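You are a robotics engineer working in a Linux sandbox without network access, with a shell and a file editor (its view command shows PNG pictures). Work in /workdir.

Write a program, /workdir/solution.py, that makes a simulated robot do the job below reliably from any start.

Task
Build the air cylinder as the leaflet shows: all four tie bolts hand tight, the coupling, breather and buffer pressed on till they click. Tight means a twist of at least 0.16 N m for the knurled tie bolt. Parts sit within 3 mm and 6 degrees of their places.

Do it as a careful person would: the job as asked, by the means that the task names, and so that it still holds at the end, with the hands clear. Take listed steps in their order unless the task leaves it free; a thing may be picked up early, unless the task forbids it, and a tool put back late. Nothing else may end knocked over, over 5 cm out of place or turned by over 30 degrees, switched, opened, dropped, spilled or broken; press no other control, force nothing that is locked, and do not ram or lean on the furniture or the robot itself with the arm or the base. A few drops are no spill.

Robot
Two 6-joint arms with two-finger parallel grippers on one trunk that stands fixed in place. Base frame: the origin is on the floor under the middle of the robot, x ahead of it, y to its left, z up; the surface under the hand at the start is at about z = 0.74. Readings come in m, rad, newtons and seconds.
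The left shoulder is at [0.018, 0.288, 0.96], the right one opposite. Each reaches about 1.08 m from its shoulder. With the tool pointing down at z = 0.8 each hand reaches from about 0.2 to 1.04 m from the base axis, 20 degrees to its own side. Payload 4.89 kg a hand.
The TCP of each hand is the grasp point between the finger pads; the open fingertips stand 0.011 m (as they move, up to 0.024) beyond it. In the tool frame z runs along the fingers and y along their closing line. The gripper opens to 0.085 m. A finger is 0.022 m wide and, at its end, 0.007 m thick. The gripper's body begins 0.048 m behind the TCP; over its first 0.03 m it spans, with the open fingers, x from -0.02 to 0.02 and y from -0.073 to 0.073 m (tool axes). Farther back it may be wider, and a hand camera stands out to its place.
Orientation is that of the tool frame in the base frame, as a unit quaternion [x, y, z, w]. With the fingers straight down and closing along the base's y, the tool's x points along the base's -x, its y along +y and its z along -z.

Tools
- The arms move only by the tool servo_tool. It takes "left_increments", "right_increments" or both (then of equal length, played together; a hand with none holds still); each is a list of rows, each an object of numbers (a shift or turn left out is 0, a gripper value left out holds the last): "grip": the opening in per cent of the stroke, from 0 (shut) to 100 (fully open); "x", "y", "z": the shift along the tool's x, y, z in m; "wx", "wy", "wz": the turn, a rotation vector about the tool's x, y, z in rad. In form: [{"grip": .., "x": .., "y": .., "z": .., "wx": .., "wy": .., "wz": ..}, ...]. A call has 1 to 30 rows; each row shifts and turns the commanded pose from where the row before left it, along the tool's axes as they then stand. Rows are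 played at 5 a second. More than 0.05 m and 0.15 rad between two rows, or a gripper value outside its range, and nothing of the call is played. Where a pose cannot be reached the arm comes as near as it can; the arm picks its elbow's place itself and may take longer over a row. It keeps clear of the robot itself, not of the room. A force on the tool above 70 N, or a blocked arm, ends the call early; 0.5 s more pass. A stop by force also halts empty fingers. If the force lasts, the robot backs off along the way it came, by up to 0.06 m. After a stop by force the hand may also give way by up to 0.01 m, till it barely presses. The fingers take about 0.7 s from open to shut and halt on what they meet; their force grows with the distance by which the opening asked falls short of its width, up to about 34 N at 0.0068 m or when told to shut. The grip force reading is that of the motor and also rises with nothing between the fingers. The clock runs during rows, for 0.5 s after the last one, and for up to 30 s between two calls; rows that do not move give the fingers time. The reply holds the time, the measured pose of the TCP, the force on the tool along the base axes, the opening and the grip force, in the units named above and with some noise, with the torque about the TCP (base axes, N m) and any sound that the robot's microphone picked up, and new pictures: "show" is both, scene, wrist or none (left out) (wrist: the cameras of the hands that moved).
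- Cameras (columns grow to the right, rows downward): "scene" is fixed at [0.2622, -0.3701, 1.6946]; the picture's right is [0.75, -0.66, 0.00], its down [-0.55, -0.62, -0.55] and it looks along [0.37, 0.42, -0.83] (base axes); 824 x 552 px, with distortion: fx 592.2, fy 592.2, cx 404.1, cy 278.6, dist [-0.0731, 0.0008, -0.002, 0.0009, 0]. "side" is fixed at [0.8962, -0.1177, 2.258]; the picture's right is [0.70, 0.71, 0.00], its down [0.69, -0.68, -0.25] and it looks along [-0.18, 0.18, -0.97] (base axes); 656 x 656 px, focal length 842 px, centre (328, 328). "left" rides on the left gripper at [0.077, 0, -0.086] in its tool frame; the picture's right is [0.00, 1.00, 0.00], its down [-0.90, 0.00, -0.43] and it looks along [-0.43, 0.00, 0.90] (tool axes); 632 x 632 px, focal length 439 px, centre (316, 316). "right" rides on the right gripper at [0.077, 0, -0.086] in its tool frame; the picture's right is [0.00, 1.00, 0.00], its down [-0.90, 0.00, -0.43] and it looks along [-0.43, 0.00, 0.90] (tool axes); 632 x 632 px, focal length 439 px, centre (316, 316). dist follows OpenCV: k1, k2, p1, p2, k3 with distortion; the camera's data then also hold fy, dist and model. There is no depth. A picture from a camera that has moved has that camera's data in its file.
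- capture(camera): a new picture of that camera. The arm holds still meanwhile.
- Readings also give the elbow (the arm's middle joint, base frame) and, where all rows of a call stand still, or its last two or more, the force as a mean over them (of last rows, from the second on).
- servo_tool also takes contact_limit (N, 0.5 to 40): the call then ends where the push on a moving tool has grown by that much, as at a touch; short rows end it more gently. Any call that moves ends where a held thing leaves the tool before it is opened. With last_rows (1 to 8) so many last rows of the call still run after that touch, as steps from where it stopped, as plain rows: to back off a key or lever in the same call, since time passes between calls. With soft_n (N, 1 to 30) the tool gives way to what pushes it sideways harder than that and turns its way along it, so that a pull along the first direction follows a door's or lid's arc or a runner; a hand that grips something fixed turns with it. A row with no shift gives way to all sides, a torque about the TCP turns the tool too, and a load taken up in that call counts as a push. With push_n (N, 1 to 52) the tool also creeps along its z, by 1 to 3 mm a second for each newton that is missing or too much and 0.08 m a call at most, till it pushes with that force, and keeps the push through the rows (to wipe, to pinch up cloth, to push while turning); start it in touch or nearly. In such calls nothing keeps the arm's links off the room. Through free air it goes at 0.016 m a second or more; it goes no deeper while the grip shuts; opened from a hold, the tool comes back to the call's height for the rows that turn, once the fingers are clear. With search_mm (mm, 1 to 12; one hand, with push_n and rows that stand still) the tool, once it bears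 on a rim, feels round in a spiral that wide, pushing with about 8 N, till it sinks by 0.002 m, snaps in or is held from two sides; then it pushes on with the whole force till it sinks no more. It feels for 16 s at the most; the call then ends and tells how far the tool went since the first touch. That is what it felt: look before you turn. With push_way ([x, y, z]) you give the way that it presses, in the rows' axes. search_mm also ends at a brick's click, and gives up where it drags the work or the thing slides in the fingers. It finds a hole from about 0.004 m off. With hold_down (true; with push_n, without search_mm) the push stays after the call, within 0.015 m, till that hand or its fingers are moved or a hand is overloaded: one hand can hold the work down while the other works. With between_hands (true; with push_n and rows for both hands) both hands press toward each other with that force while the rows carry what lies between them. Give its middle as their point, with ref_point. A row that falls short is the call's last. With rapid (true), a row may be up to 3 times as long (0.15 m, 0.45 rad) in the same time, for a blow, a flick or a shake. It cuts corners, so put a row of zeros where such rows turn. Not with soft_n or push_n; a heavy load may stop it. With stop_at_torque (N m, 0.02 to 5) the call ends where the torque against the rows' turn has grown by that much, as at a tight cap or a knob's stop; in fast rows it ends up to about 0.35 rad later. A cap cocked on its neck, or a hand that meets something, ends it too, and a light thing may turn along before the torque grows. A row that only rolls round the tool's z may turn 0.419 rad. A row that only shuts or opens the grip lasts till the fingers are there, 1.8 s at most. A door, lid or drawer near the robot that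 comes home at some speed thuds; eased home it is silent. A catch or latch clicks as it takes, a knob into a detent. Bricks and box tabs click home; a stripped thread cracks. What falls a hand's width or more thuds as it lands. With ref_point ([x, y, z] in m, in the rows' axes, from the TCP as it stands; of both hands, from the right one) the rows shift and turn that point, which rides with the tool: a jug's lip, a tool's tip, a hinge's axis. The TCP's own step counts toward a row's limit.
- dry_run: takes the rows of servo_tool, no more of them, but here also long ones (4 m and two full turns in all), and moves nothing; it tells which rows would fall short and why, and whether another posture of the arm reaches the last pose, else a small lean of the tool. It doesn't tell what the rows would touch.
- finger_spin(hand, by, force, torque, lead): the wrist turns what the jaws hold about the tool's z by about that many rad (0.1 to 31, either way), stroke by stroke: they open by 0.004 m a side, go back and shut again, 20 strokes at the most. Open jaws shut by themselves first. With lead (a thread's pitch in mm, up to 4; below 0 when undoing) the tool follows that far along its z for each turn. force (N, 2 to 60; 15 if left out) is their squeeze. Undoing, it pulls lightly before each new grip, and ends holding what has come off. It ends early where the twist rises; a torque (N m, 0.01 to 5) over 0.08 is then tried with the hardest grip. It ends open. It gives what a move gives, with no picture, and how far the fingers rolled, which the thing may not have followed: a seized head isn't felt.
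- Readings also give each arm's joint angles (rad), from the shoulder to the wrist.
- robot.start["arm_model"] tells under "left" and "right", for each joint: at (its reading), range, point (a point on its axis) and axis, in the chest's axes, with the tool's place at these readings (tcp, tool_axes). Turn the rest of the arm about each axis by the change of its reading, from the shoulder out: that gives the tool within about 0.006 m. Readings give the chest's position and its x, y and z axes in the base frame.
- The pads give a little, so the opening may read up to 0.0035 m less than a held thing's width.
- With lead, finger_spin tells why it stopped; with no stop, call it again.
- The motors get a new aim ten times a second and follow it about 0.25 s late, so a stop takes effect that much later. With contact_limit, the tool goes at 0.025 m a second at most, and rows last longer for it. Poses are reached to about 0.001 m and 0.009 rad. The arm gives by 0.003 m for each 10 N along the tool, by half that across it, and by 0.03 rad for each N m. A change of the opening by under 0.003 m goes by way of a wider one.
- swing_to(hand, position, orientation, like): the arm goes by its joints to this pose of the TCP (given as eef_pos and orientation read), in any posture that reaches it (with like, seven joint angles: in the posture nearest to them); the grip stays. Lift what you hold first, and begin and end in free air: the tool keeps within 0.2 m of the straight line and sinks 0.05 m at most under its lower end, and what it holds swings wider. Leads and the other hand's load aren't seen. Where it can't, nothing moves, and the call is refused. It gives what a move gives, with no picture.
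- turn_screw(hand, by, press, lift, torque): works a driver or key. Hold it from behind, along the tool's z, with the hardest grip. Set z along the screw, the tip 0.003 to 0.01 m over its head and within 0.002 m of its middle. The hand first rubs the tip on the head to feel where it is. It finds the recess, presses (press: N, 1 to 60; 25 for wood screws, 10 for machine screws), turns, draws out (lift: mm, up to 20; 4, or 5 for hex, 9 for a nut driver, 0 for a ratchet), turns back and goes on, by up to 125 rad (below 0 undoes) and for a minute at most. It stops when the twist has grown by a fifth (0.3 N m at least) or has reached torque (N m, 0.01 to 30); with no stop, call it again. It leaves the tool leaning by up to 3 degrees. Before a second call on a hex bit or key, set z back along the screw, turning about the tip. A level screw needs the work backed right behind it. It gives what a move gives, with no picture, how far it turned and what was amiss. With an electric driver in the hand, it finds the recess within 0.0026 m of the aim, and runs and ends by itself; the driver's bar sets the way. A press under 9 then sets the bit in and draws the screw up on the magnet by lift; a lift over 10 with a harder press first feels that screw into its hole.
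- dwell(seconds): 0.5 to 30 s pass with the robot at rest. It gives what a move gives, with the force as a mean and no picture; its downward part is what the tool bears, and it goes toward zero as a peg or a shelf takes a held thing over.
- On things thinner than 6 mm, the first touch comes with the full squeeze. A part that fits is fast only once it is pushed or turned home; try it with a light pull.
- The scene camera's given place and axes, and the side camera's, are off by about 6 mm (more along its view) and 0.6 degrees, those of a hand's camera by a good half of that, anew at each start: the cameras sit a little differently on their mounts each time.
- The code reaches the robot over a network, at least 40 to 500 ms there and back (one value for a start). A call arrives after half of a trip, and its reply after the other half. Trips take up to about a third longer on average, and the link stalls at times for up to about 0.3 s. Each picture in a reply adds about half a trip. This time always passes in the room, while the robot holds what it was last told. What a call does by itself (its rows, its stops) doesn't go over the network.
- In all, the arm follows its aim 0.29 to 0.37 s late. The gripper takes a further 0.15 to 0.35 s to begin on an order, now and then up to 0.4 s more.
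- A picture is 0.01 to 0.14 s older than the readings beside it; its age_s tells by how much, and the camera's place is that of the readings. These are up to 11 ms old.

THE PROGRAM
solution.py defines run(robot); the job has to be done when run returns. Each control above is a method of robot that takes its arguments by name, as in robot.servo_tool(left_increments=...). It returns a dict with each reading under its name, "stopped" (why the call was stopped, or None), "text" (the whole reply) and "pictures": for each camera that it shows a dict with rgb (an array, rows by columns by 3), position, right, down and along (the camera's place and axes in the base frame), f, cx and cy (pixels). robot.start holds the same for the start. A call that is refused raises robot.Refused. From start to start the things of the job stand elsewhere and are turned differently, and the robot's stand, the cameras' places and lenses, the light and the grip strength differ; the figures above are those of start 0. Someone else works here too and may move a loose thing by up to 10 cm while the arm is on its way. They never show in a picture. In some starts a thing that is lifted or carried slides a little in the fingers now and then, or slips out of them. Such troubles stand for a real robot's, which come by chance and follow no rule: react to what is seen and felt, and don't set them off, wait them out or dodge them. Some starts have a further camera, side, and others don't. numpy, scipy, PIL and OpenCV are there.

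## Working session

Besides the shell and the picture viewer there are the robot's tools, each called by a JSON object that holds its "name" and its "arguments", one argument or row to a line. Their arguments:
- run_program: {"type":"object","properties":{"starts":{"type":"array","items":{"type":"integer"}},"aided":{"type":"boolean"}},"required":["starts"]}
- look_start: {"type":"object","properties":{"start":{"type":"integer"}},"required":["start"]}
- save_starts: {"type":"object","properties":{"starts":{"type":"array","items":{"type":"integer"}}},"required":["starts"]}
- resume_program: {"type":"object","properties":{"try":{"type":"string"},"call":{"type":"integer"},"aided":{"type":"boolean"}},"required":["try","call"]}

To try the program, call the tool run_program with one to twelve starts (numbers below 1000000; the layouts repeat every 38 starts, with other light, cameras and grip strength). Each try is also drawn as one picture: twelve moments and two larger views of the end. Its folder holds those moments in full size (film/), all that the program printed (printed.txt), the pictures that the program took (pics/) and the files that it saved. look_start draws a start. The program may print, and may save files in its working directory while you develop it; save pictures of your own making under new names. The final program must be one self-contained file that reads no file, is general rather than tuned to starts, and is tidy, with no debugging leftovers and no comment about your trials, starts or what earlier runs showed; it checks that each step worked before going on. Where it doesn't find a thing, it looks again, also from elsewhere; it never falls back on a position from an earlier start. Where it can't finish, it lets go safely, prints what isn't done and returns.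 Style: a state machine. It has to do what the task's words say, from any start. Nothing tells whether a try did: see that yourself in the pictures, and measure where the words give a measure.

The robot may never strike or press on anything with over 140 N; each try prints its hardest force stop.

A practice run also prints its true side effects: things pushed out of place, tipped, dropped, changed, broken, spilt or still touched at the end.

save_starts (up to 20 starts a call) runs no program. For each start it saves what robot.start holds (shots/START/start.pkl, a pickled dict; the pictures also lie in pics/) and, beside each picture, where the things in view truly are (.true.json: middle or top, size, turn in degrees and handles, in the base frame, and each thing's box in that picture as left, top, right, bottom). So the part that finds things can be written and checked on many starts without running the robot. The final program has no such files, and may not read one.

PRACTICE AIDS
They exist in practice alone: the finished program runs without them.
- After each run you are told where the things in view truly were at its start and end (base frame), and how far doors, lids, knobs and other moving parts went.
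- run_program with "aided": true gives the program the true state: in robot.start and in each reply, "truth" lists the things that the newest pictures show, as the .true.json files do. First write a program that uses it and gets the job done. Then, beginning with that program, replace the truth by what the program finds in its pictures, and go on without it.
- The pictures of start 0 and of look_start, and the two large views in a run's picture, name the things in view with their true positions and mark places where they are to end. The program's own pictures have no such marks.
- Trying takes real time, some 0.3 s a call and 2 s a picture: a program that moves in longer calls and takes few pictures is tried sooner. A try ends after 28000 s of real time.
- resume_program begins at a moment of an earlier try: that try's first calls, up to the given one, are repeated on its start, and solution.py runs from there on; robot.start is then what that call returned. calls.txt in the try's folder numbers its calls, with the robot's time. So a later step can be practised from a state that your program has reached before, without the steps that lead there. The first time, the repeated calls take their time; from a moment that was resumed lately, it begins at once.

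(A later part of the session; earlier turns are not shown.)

```bash
cd /workdir; W=160 ./lg 037_start80 | head -150
```

```text
INSERT piston #149 t=0
 fit1 barrel 0.07 at [804.7 -0.4 766 ] d [-0.1 -0.2 0 ] lean 0.6 
!! TROUBLE Trouble('the barrel is no longer in its place')
RECOVER piston #152 t=368
SET_DOWN piston #154 t=372
 fit2 piston 0.33 at [760.3 427 780.2] d [1.1 4.5 -9.7] lean 2.6 
 fit3 piston 0.40 at [763.2 427.3 769.7] d [4 4.8 -5.2] lean 2.5 
 fit4 piston 0.27 at [758 426.8 789.9] d [-1.3 4.3 -0 ] lean 2.5 
 #162 l cl3 [760.3 422.5 873.7 0.1 -0.5 -2.3] F [0.2 0.7 -1.8] T0.03 gap 12.2
!! TROUBLE Trouble('the barrel is not in sight')
RECOVER barrel #165 t=396
SURVEY barrel #169 t=405
TAKE_STOCK barrel #197 t=474
 cand barrel 0.29 [799 -115 790.] L89 ; 0.21 [792 -104 797.] L90 ;
INSPECT barrel #197 t=474
 cand barrel 0.22 [798 -117 790.] L89 ; 0.16 [792 -98 797.] L90 ;
 untangle 0.22>0.63 [805 -30 798.] L115 
APPROACH barrel #203 t=507
 plan left 30 90 -20 RELAY [856.4 266.7 740 ] 0
GRASP barrel #206 t=530
 fit23 barrel 0.56 at [805.8 -106.7 762.6] d [0.2 0.6 -0.2] lean 65.4 
 #209 l cl5 [805 -55 790.4 90.4 -35.6 -0.2] F [0.5 -0.2 -0.3] T0.02 gap 60.3
 fit24 barrel 0.47 at [805.5 -107 762.1] d [-0.3 -0.2 -0.5] lean 64.9 
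 #214 l {} [805.4 -56 791.4 90 -34.9 -0.2] F [0.1 -0 0.1] T-0.03 gap 49.7
 #216 l cl4 [805.2 -91 813.2 90 -34.9 -0.2] F [0.3 -0.1 0.1] T0.01 gap 49.7
SET_DOWN barrel #216 t=549
 fit25 barrel 0.66 at [856.6 265.6 788.3] d [0.4 -0.5 -1 ] lean 1.1 
 fit26 barrel 0.37 at [856.7 265.6 771.9] d [0.5 -0.5 -2.4] lean 0.7 
 fit27 barrel 0.62 at [856.5 265.6 788.8] d [0.3 -0.4 -0.5] lean 0.5 
 #221 l cl3 [850.9 268.7 799.1 -20.1 30.3 0.3] F [-0.4 0.3 -0.4] T0.01 gap 49.7
INSPECT barrel #224 t=573
 cand barrel 0.69 [856 268 740.] L0 ; 0.69 [856 268 740.] L0 ;
 untangle 0.69>0.69 [856 268 740.] L0 
APPROACH barrel #231 t=593
 plan left 0 -10 -20 
GRASP barrel #233 t=606
 fit33 barrel 0.60 at [855.7 267.3 740 ] d [-0.1 -0.3 0 ] lean 0.0 
 #236 l cl5 [855.8 267.6 819.6 -10.1 -0 0 ] F [0.4 0.1 0 ] T0.00 gap 65.9
 fit34 barrel 0.59 at [856 267.2 740 ] d [0.4 -0.1 0 ] lean 0.0 
 #243 l {} [854.4 267.1 819.1 -9.5 -0 0.1] F [0 0.1 0.3] T-0.01 gap 49.6
CARRY barrel #244 t=623
INSERT barrel #245 t=629
 fit36 ring 0.63 at [804.8 -0.3 772.1] d [-0 -0.3 0 ] lean 1.2 
 fit37 barrel 0.62 at [805.1 -1 807.5] d [0 0.1 0.1] lean 0.0 
 fit38 barrel 0.62 at [805.1 -1 807.5] d [-0 0.1 15.1] lean 0.1 
 fit39 barrel 0.62 at [805.1 -1 807.5] d [0 0.1 0.1] lean 0.0 
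 #252 l {'contact_limit': 5.0} [803.2 0.8 845.2 -20.1 0.2 -0.2] F [0.5 -0.7 -1.1] T0.00 gap 49.6
RELEASE barrel #252 t=643
VERIFY barrel #254 t=647
 fit41 barrel 0.58 at [805.1 0.6 765.9] d [-0.3 0.5 -0.1] lean 0.2 
INSPECT piston #257 t=651
 cand piston 0.56 [758 422 740.] L0 ;
 untangle 0.56>0.56 [758 422 740.] L0 
APPROACH piston #264 t=674
 plan left 0 0 -20 
GRASP piston #266 t=684
 fit44 piston 0.53 at [758 422.2 740 ] d [-0.3 -0.3 0 ] lean 0.0 
 #269 l cl5 [758.8 421.7 854.9 -0.2 0.2 0.2] F [0 -0.2 0.8] T-0.01 gap 27.8
 fit45 piston 0.53 at [758.4 422.4 740 ] d [0.4 0.1 0 ] lean 0.0 
 #274 l {} [758.4 422.1 854.1 -0.2 -0.3 -0.1] F [0.1 0.1 0.3] T0.01 gap 11.6
CARRY piston #275 t=699
INSERT piston #277 t=707
 fit47 barrel 0.50 at [804.8 0.5 765.9] d [-0.1 -0 0 ] lean 0.2 
 fit48 barrel 0.50 at [804.8 0.5 765.9] d [-0.1 -0 0 ] lean 0.2 
 fit49 piston 0.55 at [804.7 -0.2 885.4] d [0.3 -0 0.9] lean 0.4 
 fit50 piston 0.56 at [804.7 -0.2 885.4] d [0.4 0 15.9] lean 0.4 
 fit51 piston 0.56 at [804.8 -0.2 885.3] d [0.3 -0 0.8] lean 0.4 
 #285 l {'contact_limit': 5.0} [804.1 0.9 891.4 -20 -0.5 0.1] F [0.8 0.7 2.9] T-0.01 gap 11.6
RELEASE piston #285 t=725
VERIFY piston #287 t=729
 fit53 piston 0.75 at [804.3 1.4 776.5] d [-0.8 1.3 -0.5] lean 0.2 
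```

```bash
cd /workdir && cat src/*.py > main.py && cp main.py solution.py && python -m py_compile solution.py && awk 'length>120' solution.py | wc -l && grep -n "open(\|pickle\|truth\|print(" solution.py
```

```text
0
628:    def footprint(cls, solid, place, fringe):
666:    answers = np.array([cv2.filter2D(top, -1, TopView.footprint(solid, rest, fringe)) for rest in rests])
1482:                print(f'Setback: {trouble}')
2016:        print('Not done: ' + ', '.join(missing) if missing else 'The air cylinder is built.')
```

{"name": "run_program", "arguments": {
  "starts": [28,29,30,31,32,33,34,35,36,37]
}}

```text
start 28: the program ran to its end; ended at 2162 s after 909 calls; force stops 0; side effects: none; picture: runs/038_start28/film.png
truly, at the start (base frame, m): cushion ring middle [0.701, -0.228, 0.766], turned -86.0 degrees; cylinder barrel middle [0.79, 0.524, 0.782], turned 64.0 degrees; piston middle [0.788, 0.366, 0.798], turned -113.0 degrees; stop tube middle [0.856, 0.308, 0.751], turned 60.0 degrees; return spring middle [0.996, 0.375, 0.767], turned 12.0 degrees; cylinder head middle [0.667, 0.362, 0.755], turned -110.0 degrees; rod bush middle [0.627, -0.079, 0.748], turned 104.0 degrees; knurled tie bolt middle [0.809, -0.066, 0.81], turned -80.0 degrees; knurled tie bolt middle [0.82, -0.115, 0.81], turned -80.0 degrees; knurled tie bolt middle [0.829, -0.167, 0.81], turned -80.0 degrees; knurled tie bolt middle [0.838, -0.213, 0.81], turned -80.0 degrees; inlet coupling middle [0.693, -0.03, 0.758], turned -96.0 degrees; breather middle [0.954, -0.235, 0.755], turned 123.0 degrees; rod buffer middle [0.63, -0.19, 0.748], turned 8.0 degrees; fittings board middle [0.699, -0.203, 0.754], turned -86.0 degrees; cylinder base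 middle [0.8, 0.1, 0.758], turned -90.0 degrees
truly, at the end (base frame, m): cushion ring middle [0.805, 0.1, 0.774], turned -85.0 degrees; cylinder barrel middle [0.806, 0.1, 0.808], turned 33.0 degrees; piston middle [0.806, 0.101, 0.835], turned -134.0 degrees; stop tube middle [0.806, 0.101, 0.802], turned 48.0 degrees; return spring middle [0.805, 0.101, 0.818], turned -3.0 degrees; cylinder head middle [0.806, 0.1, 0.86], turned -90.0 degrees; rod bush middle [0.806, 0.101, 0.871], turned 123.0 degrees; knurled tie bolt middle [0.836, 0.13, 0.825], turned -87.0 degrees; knurled tie bolt middle [0.775, 0.07, 0.825], turned 168.0 degrees; knurled tie bolt middle [0.835, 0.07, 0.825], turned -171.0 degrees; knurled tie bolt middle [0.776, 0.13, 0.825], turned -85.0 degrees; inlet coupling middle [0.752, 0.1, 0.773], turned 180.0 degrees; breather middle [0.775, 0.1, 0.868], turned -145.0 degrees; rod buffer middle [0.806, 0.101, 0.892], turned -2.0 degrees
Setback: the coupling slipped out of the fingers
Setback: the tube is not under the hand
The air cylinder is built.

start 29: the program ran to its end; ended at 1699 s after 794 calls; force stops 0; side effects: none; picture: runs/038_start29/film.png
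truly, at the start (base frame, m): cushion ring middle [0.72, -0.384, 0.766], turned -60.0 degrees; cylinder barrel middle [0.798, 0.397, 0.782], turned 107.0 degrees; piston middle [0.639, 0.421, 0.798], turned -148.0 degrees; stop tube middle [0.8, 0.202, 0.751], turned 123.0 degrees; return spring middle [0.631, 0.072, 0.767], turned 35.0 degrees; cylinder head middle [0.903, 0.14, 0.755], turned 107.0 degrees; rod bush middle [0.657, -0.086, 0.748], turned -76.0 degrees; knurled tie bolt middle [0.853, -0.247, 0.81], turned -91.0 degrees; knurled tie bolt middle [0.854, -0.297, 0.81], turned -91.0 degrees; knurled tie bolt middle [0.853, -0.349, 0.81], turned -91.0 degrees; knurled tie bolt middle [0.852, -0.397, 0.81], turned -91.0 degrees; inlet coupling middle [0.939, -0.377, 0.758], turned -85.0 degrees; breather middle [0.677, -0.155, 0.755], turned -152.0 degrees; rod buffer middle [0.789, 0.111, 0.748], turned -114.0 degrees; fittings board middle [0.707, -0.362, 0.754], turned -60.0 degrees; cylinder base middle [0.8, -0.05, 0.758], turned -90.0 degrees
truly, at the end (base frame, m): cushion ring middle [0.805, -0.051, 0.774], turned -40.0 degrees; cylinder barrel middle [0.806, -0.05, 0.808], turned 87.0 degrees; piston middle [0.806, -0.05, 0.835], turned -169.0 degrees; stop tube middle [0.806, -0.051, 0.802], turned 126.0 degrees; return spring middle [0.807, -0.05, 0.818], turned 13.0 degrees; cylinder head middle [0.806, -0.05, 0.86], turned -90.0 degrees; rod bush middle [0.806, -0.05, 0.871], turned -85.0 degrees; knurled tie bolt middle [0.836, -0.02, 0.825], turned -174.0 degrees; knurled tie bolt middle [0.776, -0.08, 0.825], turned -143.0 degrees; knurled tie bolt middle [0.836, -0.08, 0.825], turned 167.0 degrees; knurled tie bolt middle [0.776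, -0.02, 0.825], turned -140.0 degrees; inlet coupling middle [0.752, -0.05, 0.773], turned -125.0 degrees; breather middle [0.775, -0.05, 0.868], turned -92.0 degrees; rod buffer middle [0.806, -0.05, 0.892], turned -114.0 degrees
The air cylinder is built.

start 30: the program ran to its end; ended at 1811 s after 811 calls; force stops 0; side effects: none; picture: runs/038_start30/film.png
truly, at the start (base frame, m): cushion ring middle [0.707, -0.274, 0.766], turned -96.0 degrees; cylinder barrel middle [0.751, 0.276, 0.782], turned 148.0 degrees; piston middle [0.865, 0.206, 0.798], turned -56.0 degrees; stop tube middle [0.644, 0.533, 0.751], turned 9.0 degrees; return spring middle [0.904, 0.294, 0.767], turned -38.0 degrees; cylinder head middle [0.893, 0.383, 0.755], turned 109.0 degrees; rod bush middle [0.632, -0.271, 0.748], turned -154.0 degrees; knurled tie bolt middle [0.814, -0.185, 0.81], turned -93.0 degrees; knurled tie bolt middle [0.812, -0.235, 0.81], turned -93.0 degrees; knurled tie bolt middle [0.809, -0.287, 0.81], turned -93.0 degrees; knurled tie bolt middle [0.806, -0.335, 0.81], turned -93.0 degrees; inlet coupling middle [0.623, -0.133, 0.758], turned -85.0 degrees; breather middle [0.818, -0.062, 0.755], turned -24.0 degrees; rod buffer middle [0.917, -0.112, 0.748], turned 149.0 degrees; fittings board middle [0.71, -0.249, 0.754], turned -96.0 degrees; bolt stand middle [0.81, -0.261, 0.765], turned -93.0 degrees
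truly, at the end (base frame, m): cushion ring middle [0.805, 0.05, 0.774], turned -85.0 degrees; cylinder barrel middle [0.805, 0.05, 0.808], turned 138.0 degrees; piston middle [0.805, 0.051, 0.835], turned -66.0 degrees; stop tube middle [0.805, 0.051, 0.802], turned 1.0 degrees; return spring middle [0.805, 0.05, 0.818], turned -46.0 degrees; cylinder head middle [0.805, 0.05, 0.86], turned -90.0 degrees; rod bush middle [0.805, 0.05, 0.871], turned -146.0 degrees; knurled tie bolt middle [0.835, 0.08, 0.825], turned -180.0 degrees; knurled tie bolt middle [0.775, 0.02, 0.825], turned -136.0 degrees; knurled tie bolt middle [0.835, 0.02, 0.825], turned 178.0 degrees; knurled tie bolt middle [0.775, 0.08, 0.825], turned -169.0 degrees; inlet coupling middle [0.751, 0.05, 0.773], turned -101.0 degrees; breather middle [0.774, 0.05, 0.868], turned -30.0 degrees; rod buffer middle [0.805, 0.051, 0.892], turned 149.0 degrees
The air cylinder is built.

start 31: the program ran to its end; ended at 2015 s after 811 calls; force stops 0; side effects: none; picture: runs/038_start31/film.png
truly, at the start (base frame, m): cushion ring middle [0.742, -0.391, 0.766], turned -113.0 degrees; cylinder barrel middle [0.717, 0.334, 0.782], turned 47.0 degrees; piston middle [0.906, 0.272, 0.798], turned 26.0 degrees; stop tube middle [0.683, -0.128, 0.751], turned -117.0 degrees; return spring middle [0.757, 0.096, 0.767], turned -55.0 degrees; cylinder head middle [0.659, 0.021, 0.755], turned -47.0 degrees; rod bush middle [0.885, -0.469, 0.748], turned -179.0 degrees; knurled tie bolt middle [0.927, -0.211, 0.81], turned -85.0 degrees; knurled tie bolt middle [0.933, -0.261, 0.81], turned -84.0 degrees; knurled tie bolt middle [0.938, -0.313, 0.81], turned -85.0 degrees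; knurled tie bolt middle [0.943, -0.36, 0.81], turned -84.0 degrees; inlet coupling middle [0.757, -0.21, 0.758], turned 132.0 degrees; breather middle [0.736, -0.168, 0.755], turned -132.0 degrees; rod buffer middle [0.912, -0.031, 0.748], turned 101.0 degrees; fittings board middle [0.751, -0.368, 0.754], turned -113.0 degrees; cylinder base middle [0.8, -0.05, 0.758], turned -90.0 degrees
truly, at the end (base frame, m): cushion ring middle [0.805, -0.051, 0.774], turned -93.0 degrees; cylinder barrel middle [0.805, -0.051, 0.808], turned 35.0 degrees; piston middle [0.806, -0.051, 0.835], turned 14.0 degrees; stop tube middle [0.806, -0.051, 0.802], turned -133.0 degrees; return spring middle [0.806, -0.05, 0.818], turned -79.0 degrees; cylinder head middle [0.805, -0.051, 0.86], turned -90.0 degrees; rod bush middle [0.805, -0.051, 0.871], turned -158.0 degrees; knurled tie bolt middle [0.835, -0.021, 0.825], turned 175.0 degrees; knurled tie bolt middle [0.775, -0.081, 0.825], turned -129.0 degrees; knurled tie bolt middle [0.835, -0.081, 0.825], turned 170.0 degrees; knurled tie bolt middle [0.775, -0.021, 0.825], turned -130.0 degrees; inlet coupling middle [0.751, -0.05, 0.773], turned 172.0 degrees; breather middle [0.774, -0.051, 0.868], turned -72.0 degrees; rod buffer middle [0.806, -0.051, 0.892], turned 21.0 degrees
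The air cylinder is built.

start 32: the program ran to its end; ended at 1874 s after 913 calls; force stops 0; side effects: none; picture: runs/038_start32/film.png
truly, at the start (base frame, m): cushion ring middle [0.729, -0.268, 0.766], turned -114.0 degrees; cylinder barrel middle [0.707, 0.232, 0.782], turned 178.0 degrees; piston middle [0.964, 0.177, 0.798], turned -161.0 degrees; stop tube middle [0.672, 0.091, 0.751], turned -24.0 degrees; return spring middle [0.774, 0.262, 0.767], turned 46.0 degrees; cylinder head middle [0.897, 0.368, 0.755], turned -157.0 degrees; rod bush middle [0.714, -0.084, 0.748], turned -137.0 degrees; knurled tie bolt middle [0.888, -0.198, 0.81], turned -98.0 degrees; knurled tie bolt middle [0.883, -0.248, 0.81], turned -98.0 degrees; knurled tie bolt middle [0.876, -0.3, 0.81], turned -98.0 degrees; knurled tie bolt middle [0.87, -0.347, 0.81], turned -98.0 degrees; inlet coupling middle [0.684, 0.145, 0.758], turned 117.0 degrees; breather middle [0.705, -0.039, 0.755], turned 73.0 degrees; rod buffer middle [0.918, 0.104, 0.748], turned 84.0 degrees; cylinder base middle [0.8, 0.05, 0.758], turned -90.0 degrees; fittings board middle [0.739, -0.245, 0.754], turned -114.0 degrees
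truly, at the end (base frame, m): cushion ring middle [0.805, 0.051, 0.774], turned -105.0 degrees; cylinder barrel middle [0.806, 0.051, 0.808], turned 177.0 degrees; piston middle [0.806, 0.051, 0.835], turned -162.0 degrees; stop tube middle [0.806, 0.051, 0.802], turned -15.0 degrees; return spring middle [0.805, 0.052, 0.818], turned 35.0 degrees; cylinder head middle [0.805, 0.051, 0.86], turned -91.0 degrees; rod bush middle [0.806, 0.051, 0.871], turned 179.0 degrees; knurled tie bolt middle [0.836, 0.08, 0.825], turned -179.0 degrees; knurled tie bolt middle [0.775, 0.021, 0.825], turned -133.0 degrees; knurled tie bolt middle [0.835, 0.02, 0.825], turned 174.0 degrees; knurled tie bolt middle [0.776, 0.081, 0.825], turned -150.0 degrees; inlet coupling middle [0.752, 0.052, 0.773], turned 159.0 degrees; breather middle [0.774, 0.052, 0.868], turned 134.0 degrees; rod buffer middle [0.806, 0.051, 0.892], turned 164.0 degrees
The air cylinder is built.

start 33: the program ran to its end; ended at 1886 s after 897 calls; force stops 0; side effects: none; picture: runs/038_start33/film.png
truly, at the start (base frame, m): cushion ring middle [0.722, -0.233, 0.766], turned -90.0 degrees; cylinder barrel middle [0.668, -0.037, 0.782], turned -70.0 degrees; piston middle [0.939, 0.013, 0.798], turned 32.0 degrees; stop tube middle [0.665, 0.469, 0.751], turned 178.0 degrees; return spring middle [0.818, 0.268, 0.767], turned -27.0 degrees; cylinder head middle [0.934, 0.21, 0.755], turned -159.0 degrees; rod bush middle [0.648, -0.26, 0.748], turned 119.0 degrees; knurled tie bolt middle [0.898, -0.179, 0.81], turned -123.0 degrees; knurled tie bolt middle [0.871, -0.222, 0.81], turned -123.0 degrees; knurled tie bolt middle [0.842, -0.265, 0.81], turned -123.0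 degrees; knurled tie bolt middle [0.816, -0.305, 0.81], turned -123.0 degrees; inlet coupling middle [0.633, -0.15, 0.758], turned 153.0 degrees; breather middle [0.666, 0.043, 0.755], turned -174.0 degrees; rod buffer middle [0.817, -0.084, 0.748], turned -1.0 degrees; cylinder base middle [0.8, 0.05, 0.758], turned -90.0 degrees; fittings board middle [0.722, -0.208, 0.754], turned -90.0 degrees
truly, at the end (base frame, m): cushion ring middle [0.805, 0.05, 0.774], turned -90.0 degrees; cylinder barrel middle [0.805, 0.05, 0.808], turned -80.0 degrees; piston middle [0.805, 0.05, 0.835], turned 32.0 degrees; stop tube middle [0.805, 0.049, 0.802], turned 178.0 degrees; return spring middle [0.806, 0.051, 0.818], turned -33.0 degrees; cylinder head middle [0.805, 0.05, 0.86], turned -90.0 degrees; rod bush middle [0.805, 0.05, 0.871], turned 122.0 degrees; knurled tie bolt middle [0.836, 0.08, 0.825], turned 177.0 degrees; knurled tie bolt middle [0.775, 0.02, 0.825], turned -129.0 degrees; knurled tie bolt middle [0.835, 0.02, 0.825], turned -172.0 degrees; knurled tie bolt middle [0.776, 0.08, 0.825], turned -170.0 degrees; inlet coupling middle [0.751, 0.05, 0.773], turned 140.0 degrees; breather middle [0.774, 0.05, 0.868], turned 126.0 degrees; rod buffer middle [0.805, 0.05, 0.892], turned -2.0 degrees
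Setback: the tube is not under the hand
The air cylinder is built.

start 34: the program ran to its end; ended at 2033 s after 907 calls; force stops 0; side effects: none; picture: runs/038_start34/film.png
truly, at the start (base frame, m): cushion ring middle [0.755, -0.326, 0.766], turned -97.0 degrees; cylinder barrel middle [0.752, 0.21, 0.782], turned 80.0 degrees; piston middle [0.676, -0.061, 0.798], turned 35.0 degrees; stop tube middle [0.888, 0.086, 0.751], turned 56.0 degrees; return spring middle [0.731, 0.08, 0.767], turned 144.0 degrees; cylinder head middle [0.968, 0.294, 0.755], turned 46.0 degrees; rod bush middle [0.956, -0.237, 0.748], turned -153.0 degrees; knurled tie bolt middle [0.876, -0.275, 0.81], turned -91.0 degrees; knurled tie bolt middle [0.877, -0.325, 0.81], turned -91.0 degrees; knurled tie bolt middle [0.877, -0.377, 0.81], turned -91.0 degrees; knurled tie bolt middle [0.876, -0.425, 0.81], turned -91.0 degrees; inlet coupling middle [0.766, -0.507, 0.758], turned 10.0 degrees; breather middle [0.682, -0.236, 0.755], turned -115.0 degrees; rod buffer middle [1.064, -0.373, 0.748], turned 169.0 degrees; cylinder base middle [0.85, -0.05, 0.758], turned -90.0 degrees; fittings board middle [0.758, -0.301, 0.754], turned -97.0 degrees
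truly, at the end (base frame, m): cushion ring middle [0.856, -0.05, 0.774], turned -89.0 degrees; cylinder barrel middle [0.856, -0.05, 0.808], turned 80.0 degrees; piston middle [0.856, -0.049, 0.835], turned 25.0 degrees; stop tube middle [0.856, -0.049, 0.802], turned 36.0 degrees; return spring middle [0.856, -0.05, 0.818], turned 124.0 degrees; cylinder head middle [0.856, -0.05, 0.86], turned -91.0 degrees; rod bush middle [0.856, -0.05, 0.871], turned -122.0 degrees; knurled tie bolt middle [0.886, -0.021, 0.825], turned -147.0 degrees; knurled tie bolt middle [0.825, -0.08, 0.825], turned -167.0 degrees; knurled tie bolt middle [0.885, -0.081, 0.825], turned 174.0 degrees; knurled tie bolt middle [0.826, -0.02, 0.825], turned -144.0 degrees; inlet coupling middle [0.802, -0.049, 0.773], turned 38.0 degrees; breather middle [0.825, -0.049, 0.868], turned -35.0 degrees; rod buffer middle [0.856, -0.049, 0.892], turned -171.0 degrees
The air cylinder is built.

start 35: the program ran to its end; ended at 1646 s after 816 calls; force stops 0; side effects: none; picture: runs/038_start35/film.png
truly, at the start (base frame, m): cushion ring middle [0.779, -0.208, 0.766], turned -62.0 degrees; cylinder barrel middle [0.616, 0.317, 0.782], turned -57.0 degrees; piston middle [0.729, 0.473, 0.798], turned -54.0 degrees; stop tube middle [0.719, 0.266, 0.751], turned 176.0 degrees; return spring middle [0.646, 0.169, 0.767], turned 175.0 degrees; cylinder head middle [0.806, 0.278, 0.755], turned -59.0 degrees; rod bush middle [0.659, 0.023, 0.748], turned 138.0 degrees; knurled tie bolt middle [0.904, -0.09, 0.81], turned -74.0 degrees; knurled tie bolt middle [0.92, -0.137, 0.81], turned -74.0 degrees; knurled tie bolt middle [0.934, -0.188, 0.81], turned -74.0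 degrees; knurled tie bolt middle [0.948, -0.233, 0.81], turned -74.0 degrees; inlet coupling middle [0.695, 0.174, 0.758], turned -64.0 degrees; breather middle [0.714, -0.025, 0.755], turned 14.0 degrees; rod buffer middle [0.649, -0.105, 0.748], turned 66.0 degrees; cylinder base middle [0.8, 0.1, 0.758], turned -90.0 degrees; fittings board middle [0.767, -0.186, 0.754], turned -62.0 degrees
truly, at the end (base frame, m): cushion ring middle [0.805, 0.1, 0.774], turned -62.0 degrees; cylinder barrel middle [0.805, 0.099, 0.808], turned -66.0 degrees; piston middle [0.806, 0.099, 0.835], turned -74.0 degrees; stop tube middle [0.805, 0.099, 0.802], turned -178.0 degrees; return spring middle [0.806, 0.099, 0.818], turned 174.0 degrees; cylinder head middle [0.805, 0.099, 0.86], turned -90.0 degrees; rod bush middle [0.805, 0.099, 0.871], turned 146.0 degrees; knurled tie bolt middle [0.835, 0.129, 0.825], turned -174.0 degrees; knurled tie bolt middle [0.775, 0.07, 0.825], turned -137.0 degrees; knurled tie bolt middle [0.835, 0.069, 0.825], turned 176.0 degrees; knurled tie bolt middle [0.775, 0.13, 0.825], turned -85.0 degrees; inlet coupling middle [0.751, 0.1, 0.773], turned -81.0 degrees; breather middle [0.774, 0.099, 0.868], turned 66.0 degrees; rod buffer middle [0.806, 0.099, 0.892], turned 76.0 degrees
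The air cylinder is built.

start 36: the program ran to its end; ended at 1676 s after 790 calls; force stops 0; side effects: none; picture: runs/038_start36/film.png
truly, at the start (base frame, m): cushion ring middle [0.684, -0.204, 0.766], turned -84.0 degrees; cylinder barrel middle [0.617, 0.03, 0.782], turned 158.0 degrees; piston middle [0.849, 0.191, 0.798], turned 20.0 degrees; stop tube middle [0.837, 0.418, 0.751], turned 139.0 degrees; return spring middle [0.681, 0.132, 0.767], turned -151.0 degrees; cylinder head middle [0.692, 0.227, 0.755], turned 56.0 degrees; rod bush middle [0.887, -0.377, 0.748], turned 175.0 degrees; knurled tie bolt middle [0.819, -0.129, 0.81], turned -87.0 degrees; knurled tie bolt middle [0.824, -0.179, 0.81], turned -87.0 degrees; knurled tie bolt middle [0.827, -0.231, 0.81], turned -87.0 degrees; knurled tie bolt middle [0.83, -0.279, 0.81], turned -87.0 degrees; inlet coupling middle [0.613, -0.229, 0.758], turned 59.0 degrees; breather middle [0.92, -0.084, 0.755], turned 164.0 degrees; rod buffer middle [0.68, 0.075, 0.748], turned 110.0 degrees; fittings board middle [0.682, -0.179, 0.754], turned -84.0 degrees; bolt stand middle [0.825, -0.205, 0.765], turned -87.0 degrees
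truly, at the end (base frame, m): cushion ring middle [0.805, 0.05, 0.774], turned -85.0 degrees; cylinder barrel middle [0.805, 0.049, 0.808], turned 177.0 degrees; piston middle [0.805, 0.05, 0.835], turned 19.0 degrees; stop tube middle [0.805, 0.049, 0.802], turned 145.0 degrees; return spring middle [0.804, 0.051, 0.818], turned -158.0 degrees; cylinder head middle [0.805, 0.05, 0.86], turned -90.0 degrees; rod bush middle [0.805, 0.05, 0.871], turned -167.0 degrees; knurled tie bolt middle [0.835, 0.079, 0.825], turned -174.0 degrees; knurled tie bolt middle [0.775, 0.02, 0.825], turned -134.0 degrees; knurled tie bolt middle [0.835, 0.019, 0.825], turned 172.0 degrees; knurled tie bolt middle [0.775, 0.08, 0.825], turned -153.0 degrees; inlet coupling middle [0.751, 0.05, 0.773], turned 58.0 degrees; breather middle [0.774, 0.05, 0.868], turned -126.0 degrees; rod buffer middle [0.805, 0.05, 0.892], turned 110.0 degrees
The air cylinder is built.

start 37: the program ran to its end; ended at 2208 s after 817 calls; force stops 0; side effects: none; picture: runs/038_start37/film.png
truly, at the start (base frame, m): cushion ring middle [0.748, -0.279, 0.766], turned -100.0 degrees; cylinder barrel middle [0.655, -0.115, 0.782], turned -7.0 degrees; piston middle [0.924, 0.125, 0.798], turned 71.0 degrees; stop tube middle [0.684, 0.438, 0.751], turned -160.0 degrees; return spring middle [0.731, 0.143, 0.767], turned -2.0 degrees; cylinder head middle [0.7, 0.317, 0.755], turned 168.0 degrees; rod bush middle [0.744, -0.39, 0.748], turned 16.0 degrees; knurled tie bolt middle [0.885, -0.193, 0.81], turned -101.0 degrees; knurled tie bolt middle [0.877, -0.243, 0.81], turned -101.0 degrees; knurled tie bolt middle [0.868, -0.294, 0.81], turned -101.0 degrees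; knurled tie bolt middle [0.859, -0.341, 0.81], turned -101.0 degrees; inlet coupling middle [0.9, 0.022, 0.758], turned -20.0 degrees; breather middle [0.636, -0.169, 0.755], turned 28.0 degrees; rod buffer middle [0.849, 0.156, 0.748], turned 61.0 degrees; fittings board middle [0.752, -0.254, 0.754], turned -100.0 degrees
truly, at the end (base frame, m): cushion ring middle [0.805, -0.001, 0.775], turned -90.0 degrees; cylinder barrel middle [0.805, 0.0, 0.808], turned -17.0 degrees; piston middle [0.805, 0.0, 0.835], turned 71.0 degrees; stop tube middle [0.805, 0.001, 0.802], turned -178.0 degrees; return spring middle [0.805, 0.002, 0.818], turned -6.0 degrees; cylinder head middle [0.804, 0.0, 0.86], turned -90.0 degrees; rod bush middle [0.805, 0.0, 0.871], turned -55.0 degrees; knurled tie bolt middle [0.835, 0.029, 0.825], turned -173.0 degrees; knurled tie bolt middle [0.775, -0.031, 0.825], turned -136.0 degrees; knurled tie bolt middle [0.835, -0.031, 0.825], turned 177.0 degrees; knurled tie bolt middle [0.775, 0.029, 0.825], turned -161.0 degrees; inlet coupling middle [0.751, -0.001, 0.774], turned -10.0 degrees; breather middle [0.773, -0.001, 0.868], turned 1.0 degrees; rod buffer middle [0.805, 0.0, 0.892], turned 61.0 degrees
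Setback: the spring is not under the hand
The air cylinder is built.
```

```bash
cd /workdir && ls runs/038_start28 | head; ls runs/038_start28/film; head -c 900 runs/038_start28/calls.txt; echo; tail -5 runs/038_start28/calls.txt | cut -c1-300; for s in 28 29 30 31 32 33 34 35 36 37; do echo "$s snap $(grep -c 'snap\|click' runs/038_start$s/calls.txt) push $(grep -c push_n runs/038_start$s/calls.txt)"; done; cmp solution.py runs/038_start28/solution.py && echo same
```

```text
calls.txt
film
film.png
pics
printed.txt
solution.py
00_0s.png
01_55s.png
02_108s.png
03_196s.png
04_317s.png
05_500s.png
06_773s.png
07_959s.png
08_1187s.png
09_1469s.png
10_1808s.png
11_2162s.png
1 2.0 s servo_tool
2 5.6 s servo_tool
3 6.7 s servo_tool
4 10.5 s servo_tool
5 11.6 s servo_tool
6 15.3 s servo_tool
7 16.4 s servo_tool
8 20.2 s servo_tool
9 21.3 s servo_tool
10 25.2 s servo_tool
11 29.4 s servo_tool
12 30.6 s servo_tool
13 34.3 s servo_tool
14 35.5 s servo_tool
15 39.2 s servo_tool
16 40.4 s servo_tool
17 44.1 s servo_tool
18 45.2 s servo_tool
19 49.6 s servo_tool
20 55.5 s servo_tool
21 56.6 s servo_tool
22 60.4 s servo_tool
23 61.5 s servo_tool
24 65.0 s servo_tool
25 73.4 s servo_tool
26 74.5 s servo_tool
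27 80.0 s servo_tool
28 81.1 s servo_tool
29 84.7 s servo_tool
30 85.8 s servo_tool
31 91.2 s servo_tool
32 92.4 s servo_tool
33 96.5 s servo_tool
34 102.1 s servo_tool
35 103.2 s servo_tool
36 108.0 s servo_tool
37 109.1 s servo_tool
38 112.7 s servo_tool
39 113.8 s servo_tool
40 118.7 s servo_tool
41 119.8 s servo_tool
42 124.3 s servo_tool
43 146.1 s servo_tool
905 2151.3 s servo_tool
906 2152.4 s servo_tool
907 2153.7 s servo_tool
908 2157.9 s servo_tool
909 2161.9 s servo_tool
28 snap 0 push 0
29 snap 0 push 0
30 snap 0 push 0
31 snap 0 push 0
32 snap 0 push 0
33 snap 0 push 0
34 snap 0 push 0
35 snap 0 push 0
36 snap 0 push 0
37 snap 0 push 0
same
```

View /workdir/runs/038_start28/film.png

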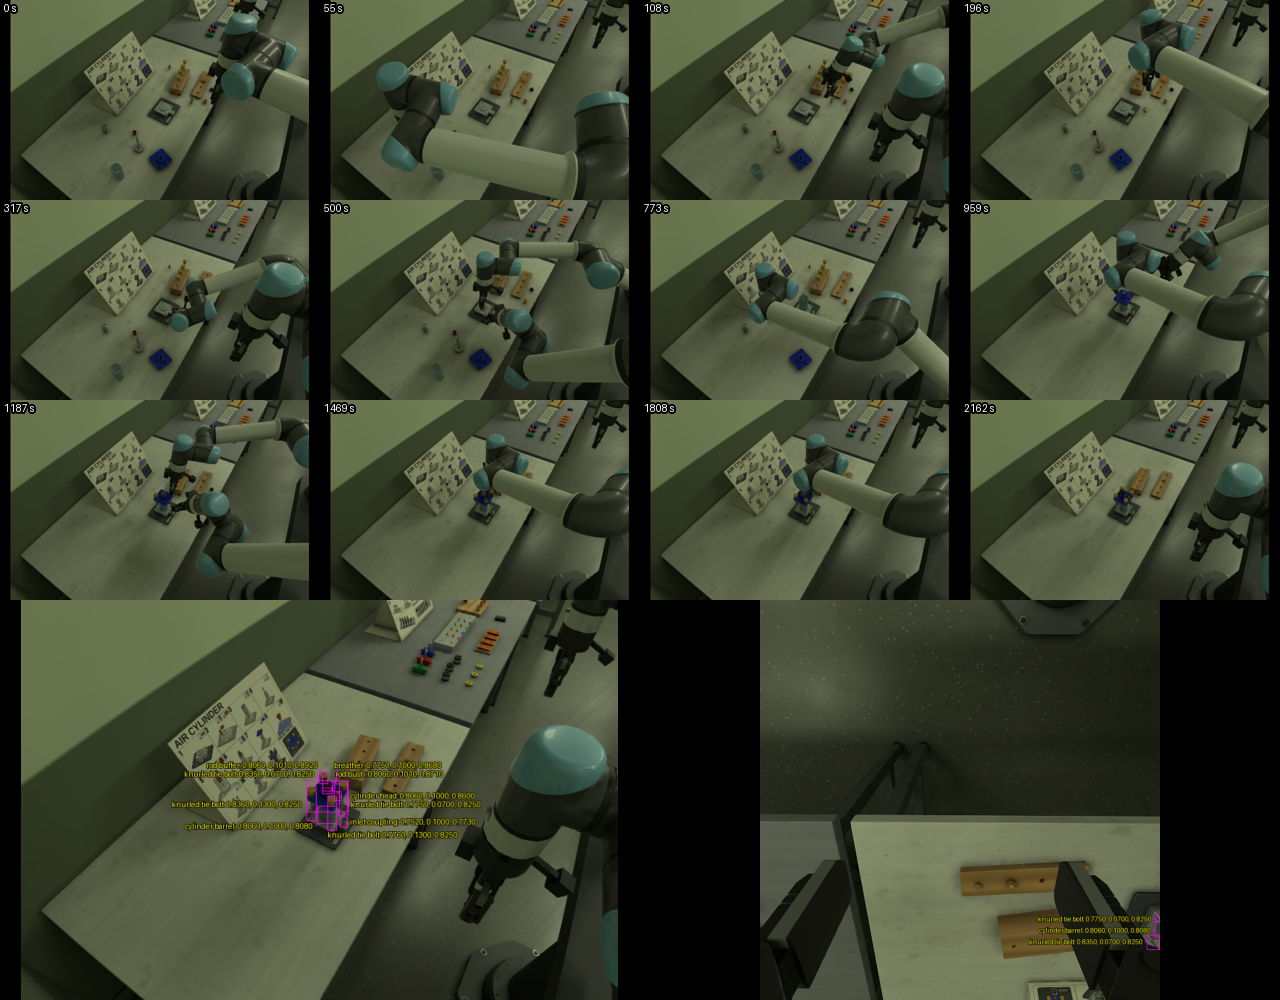

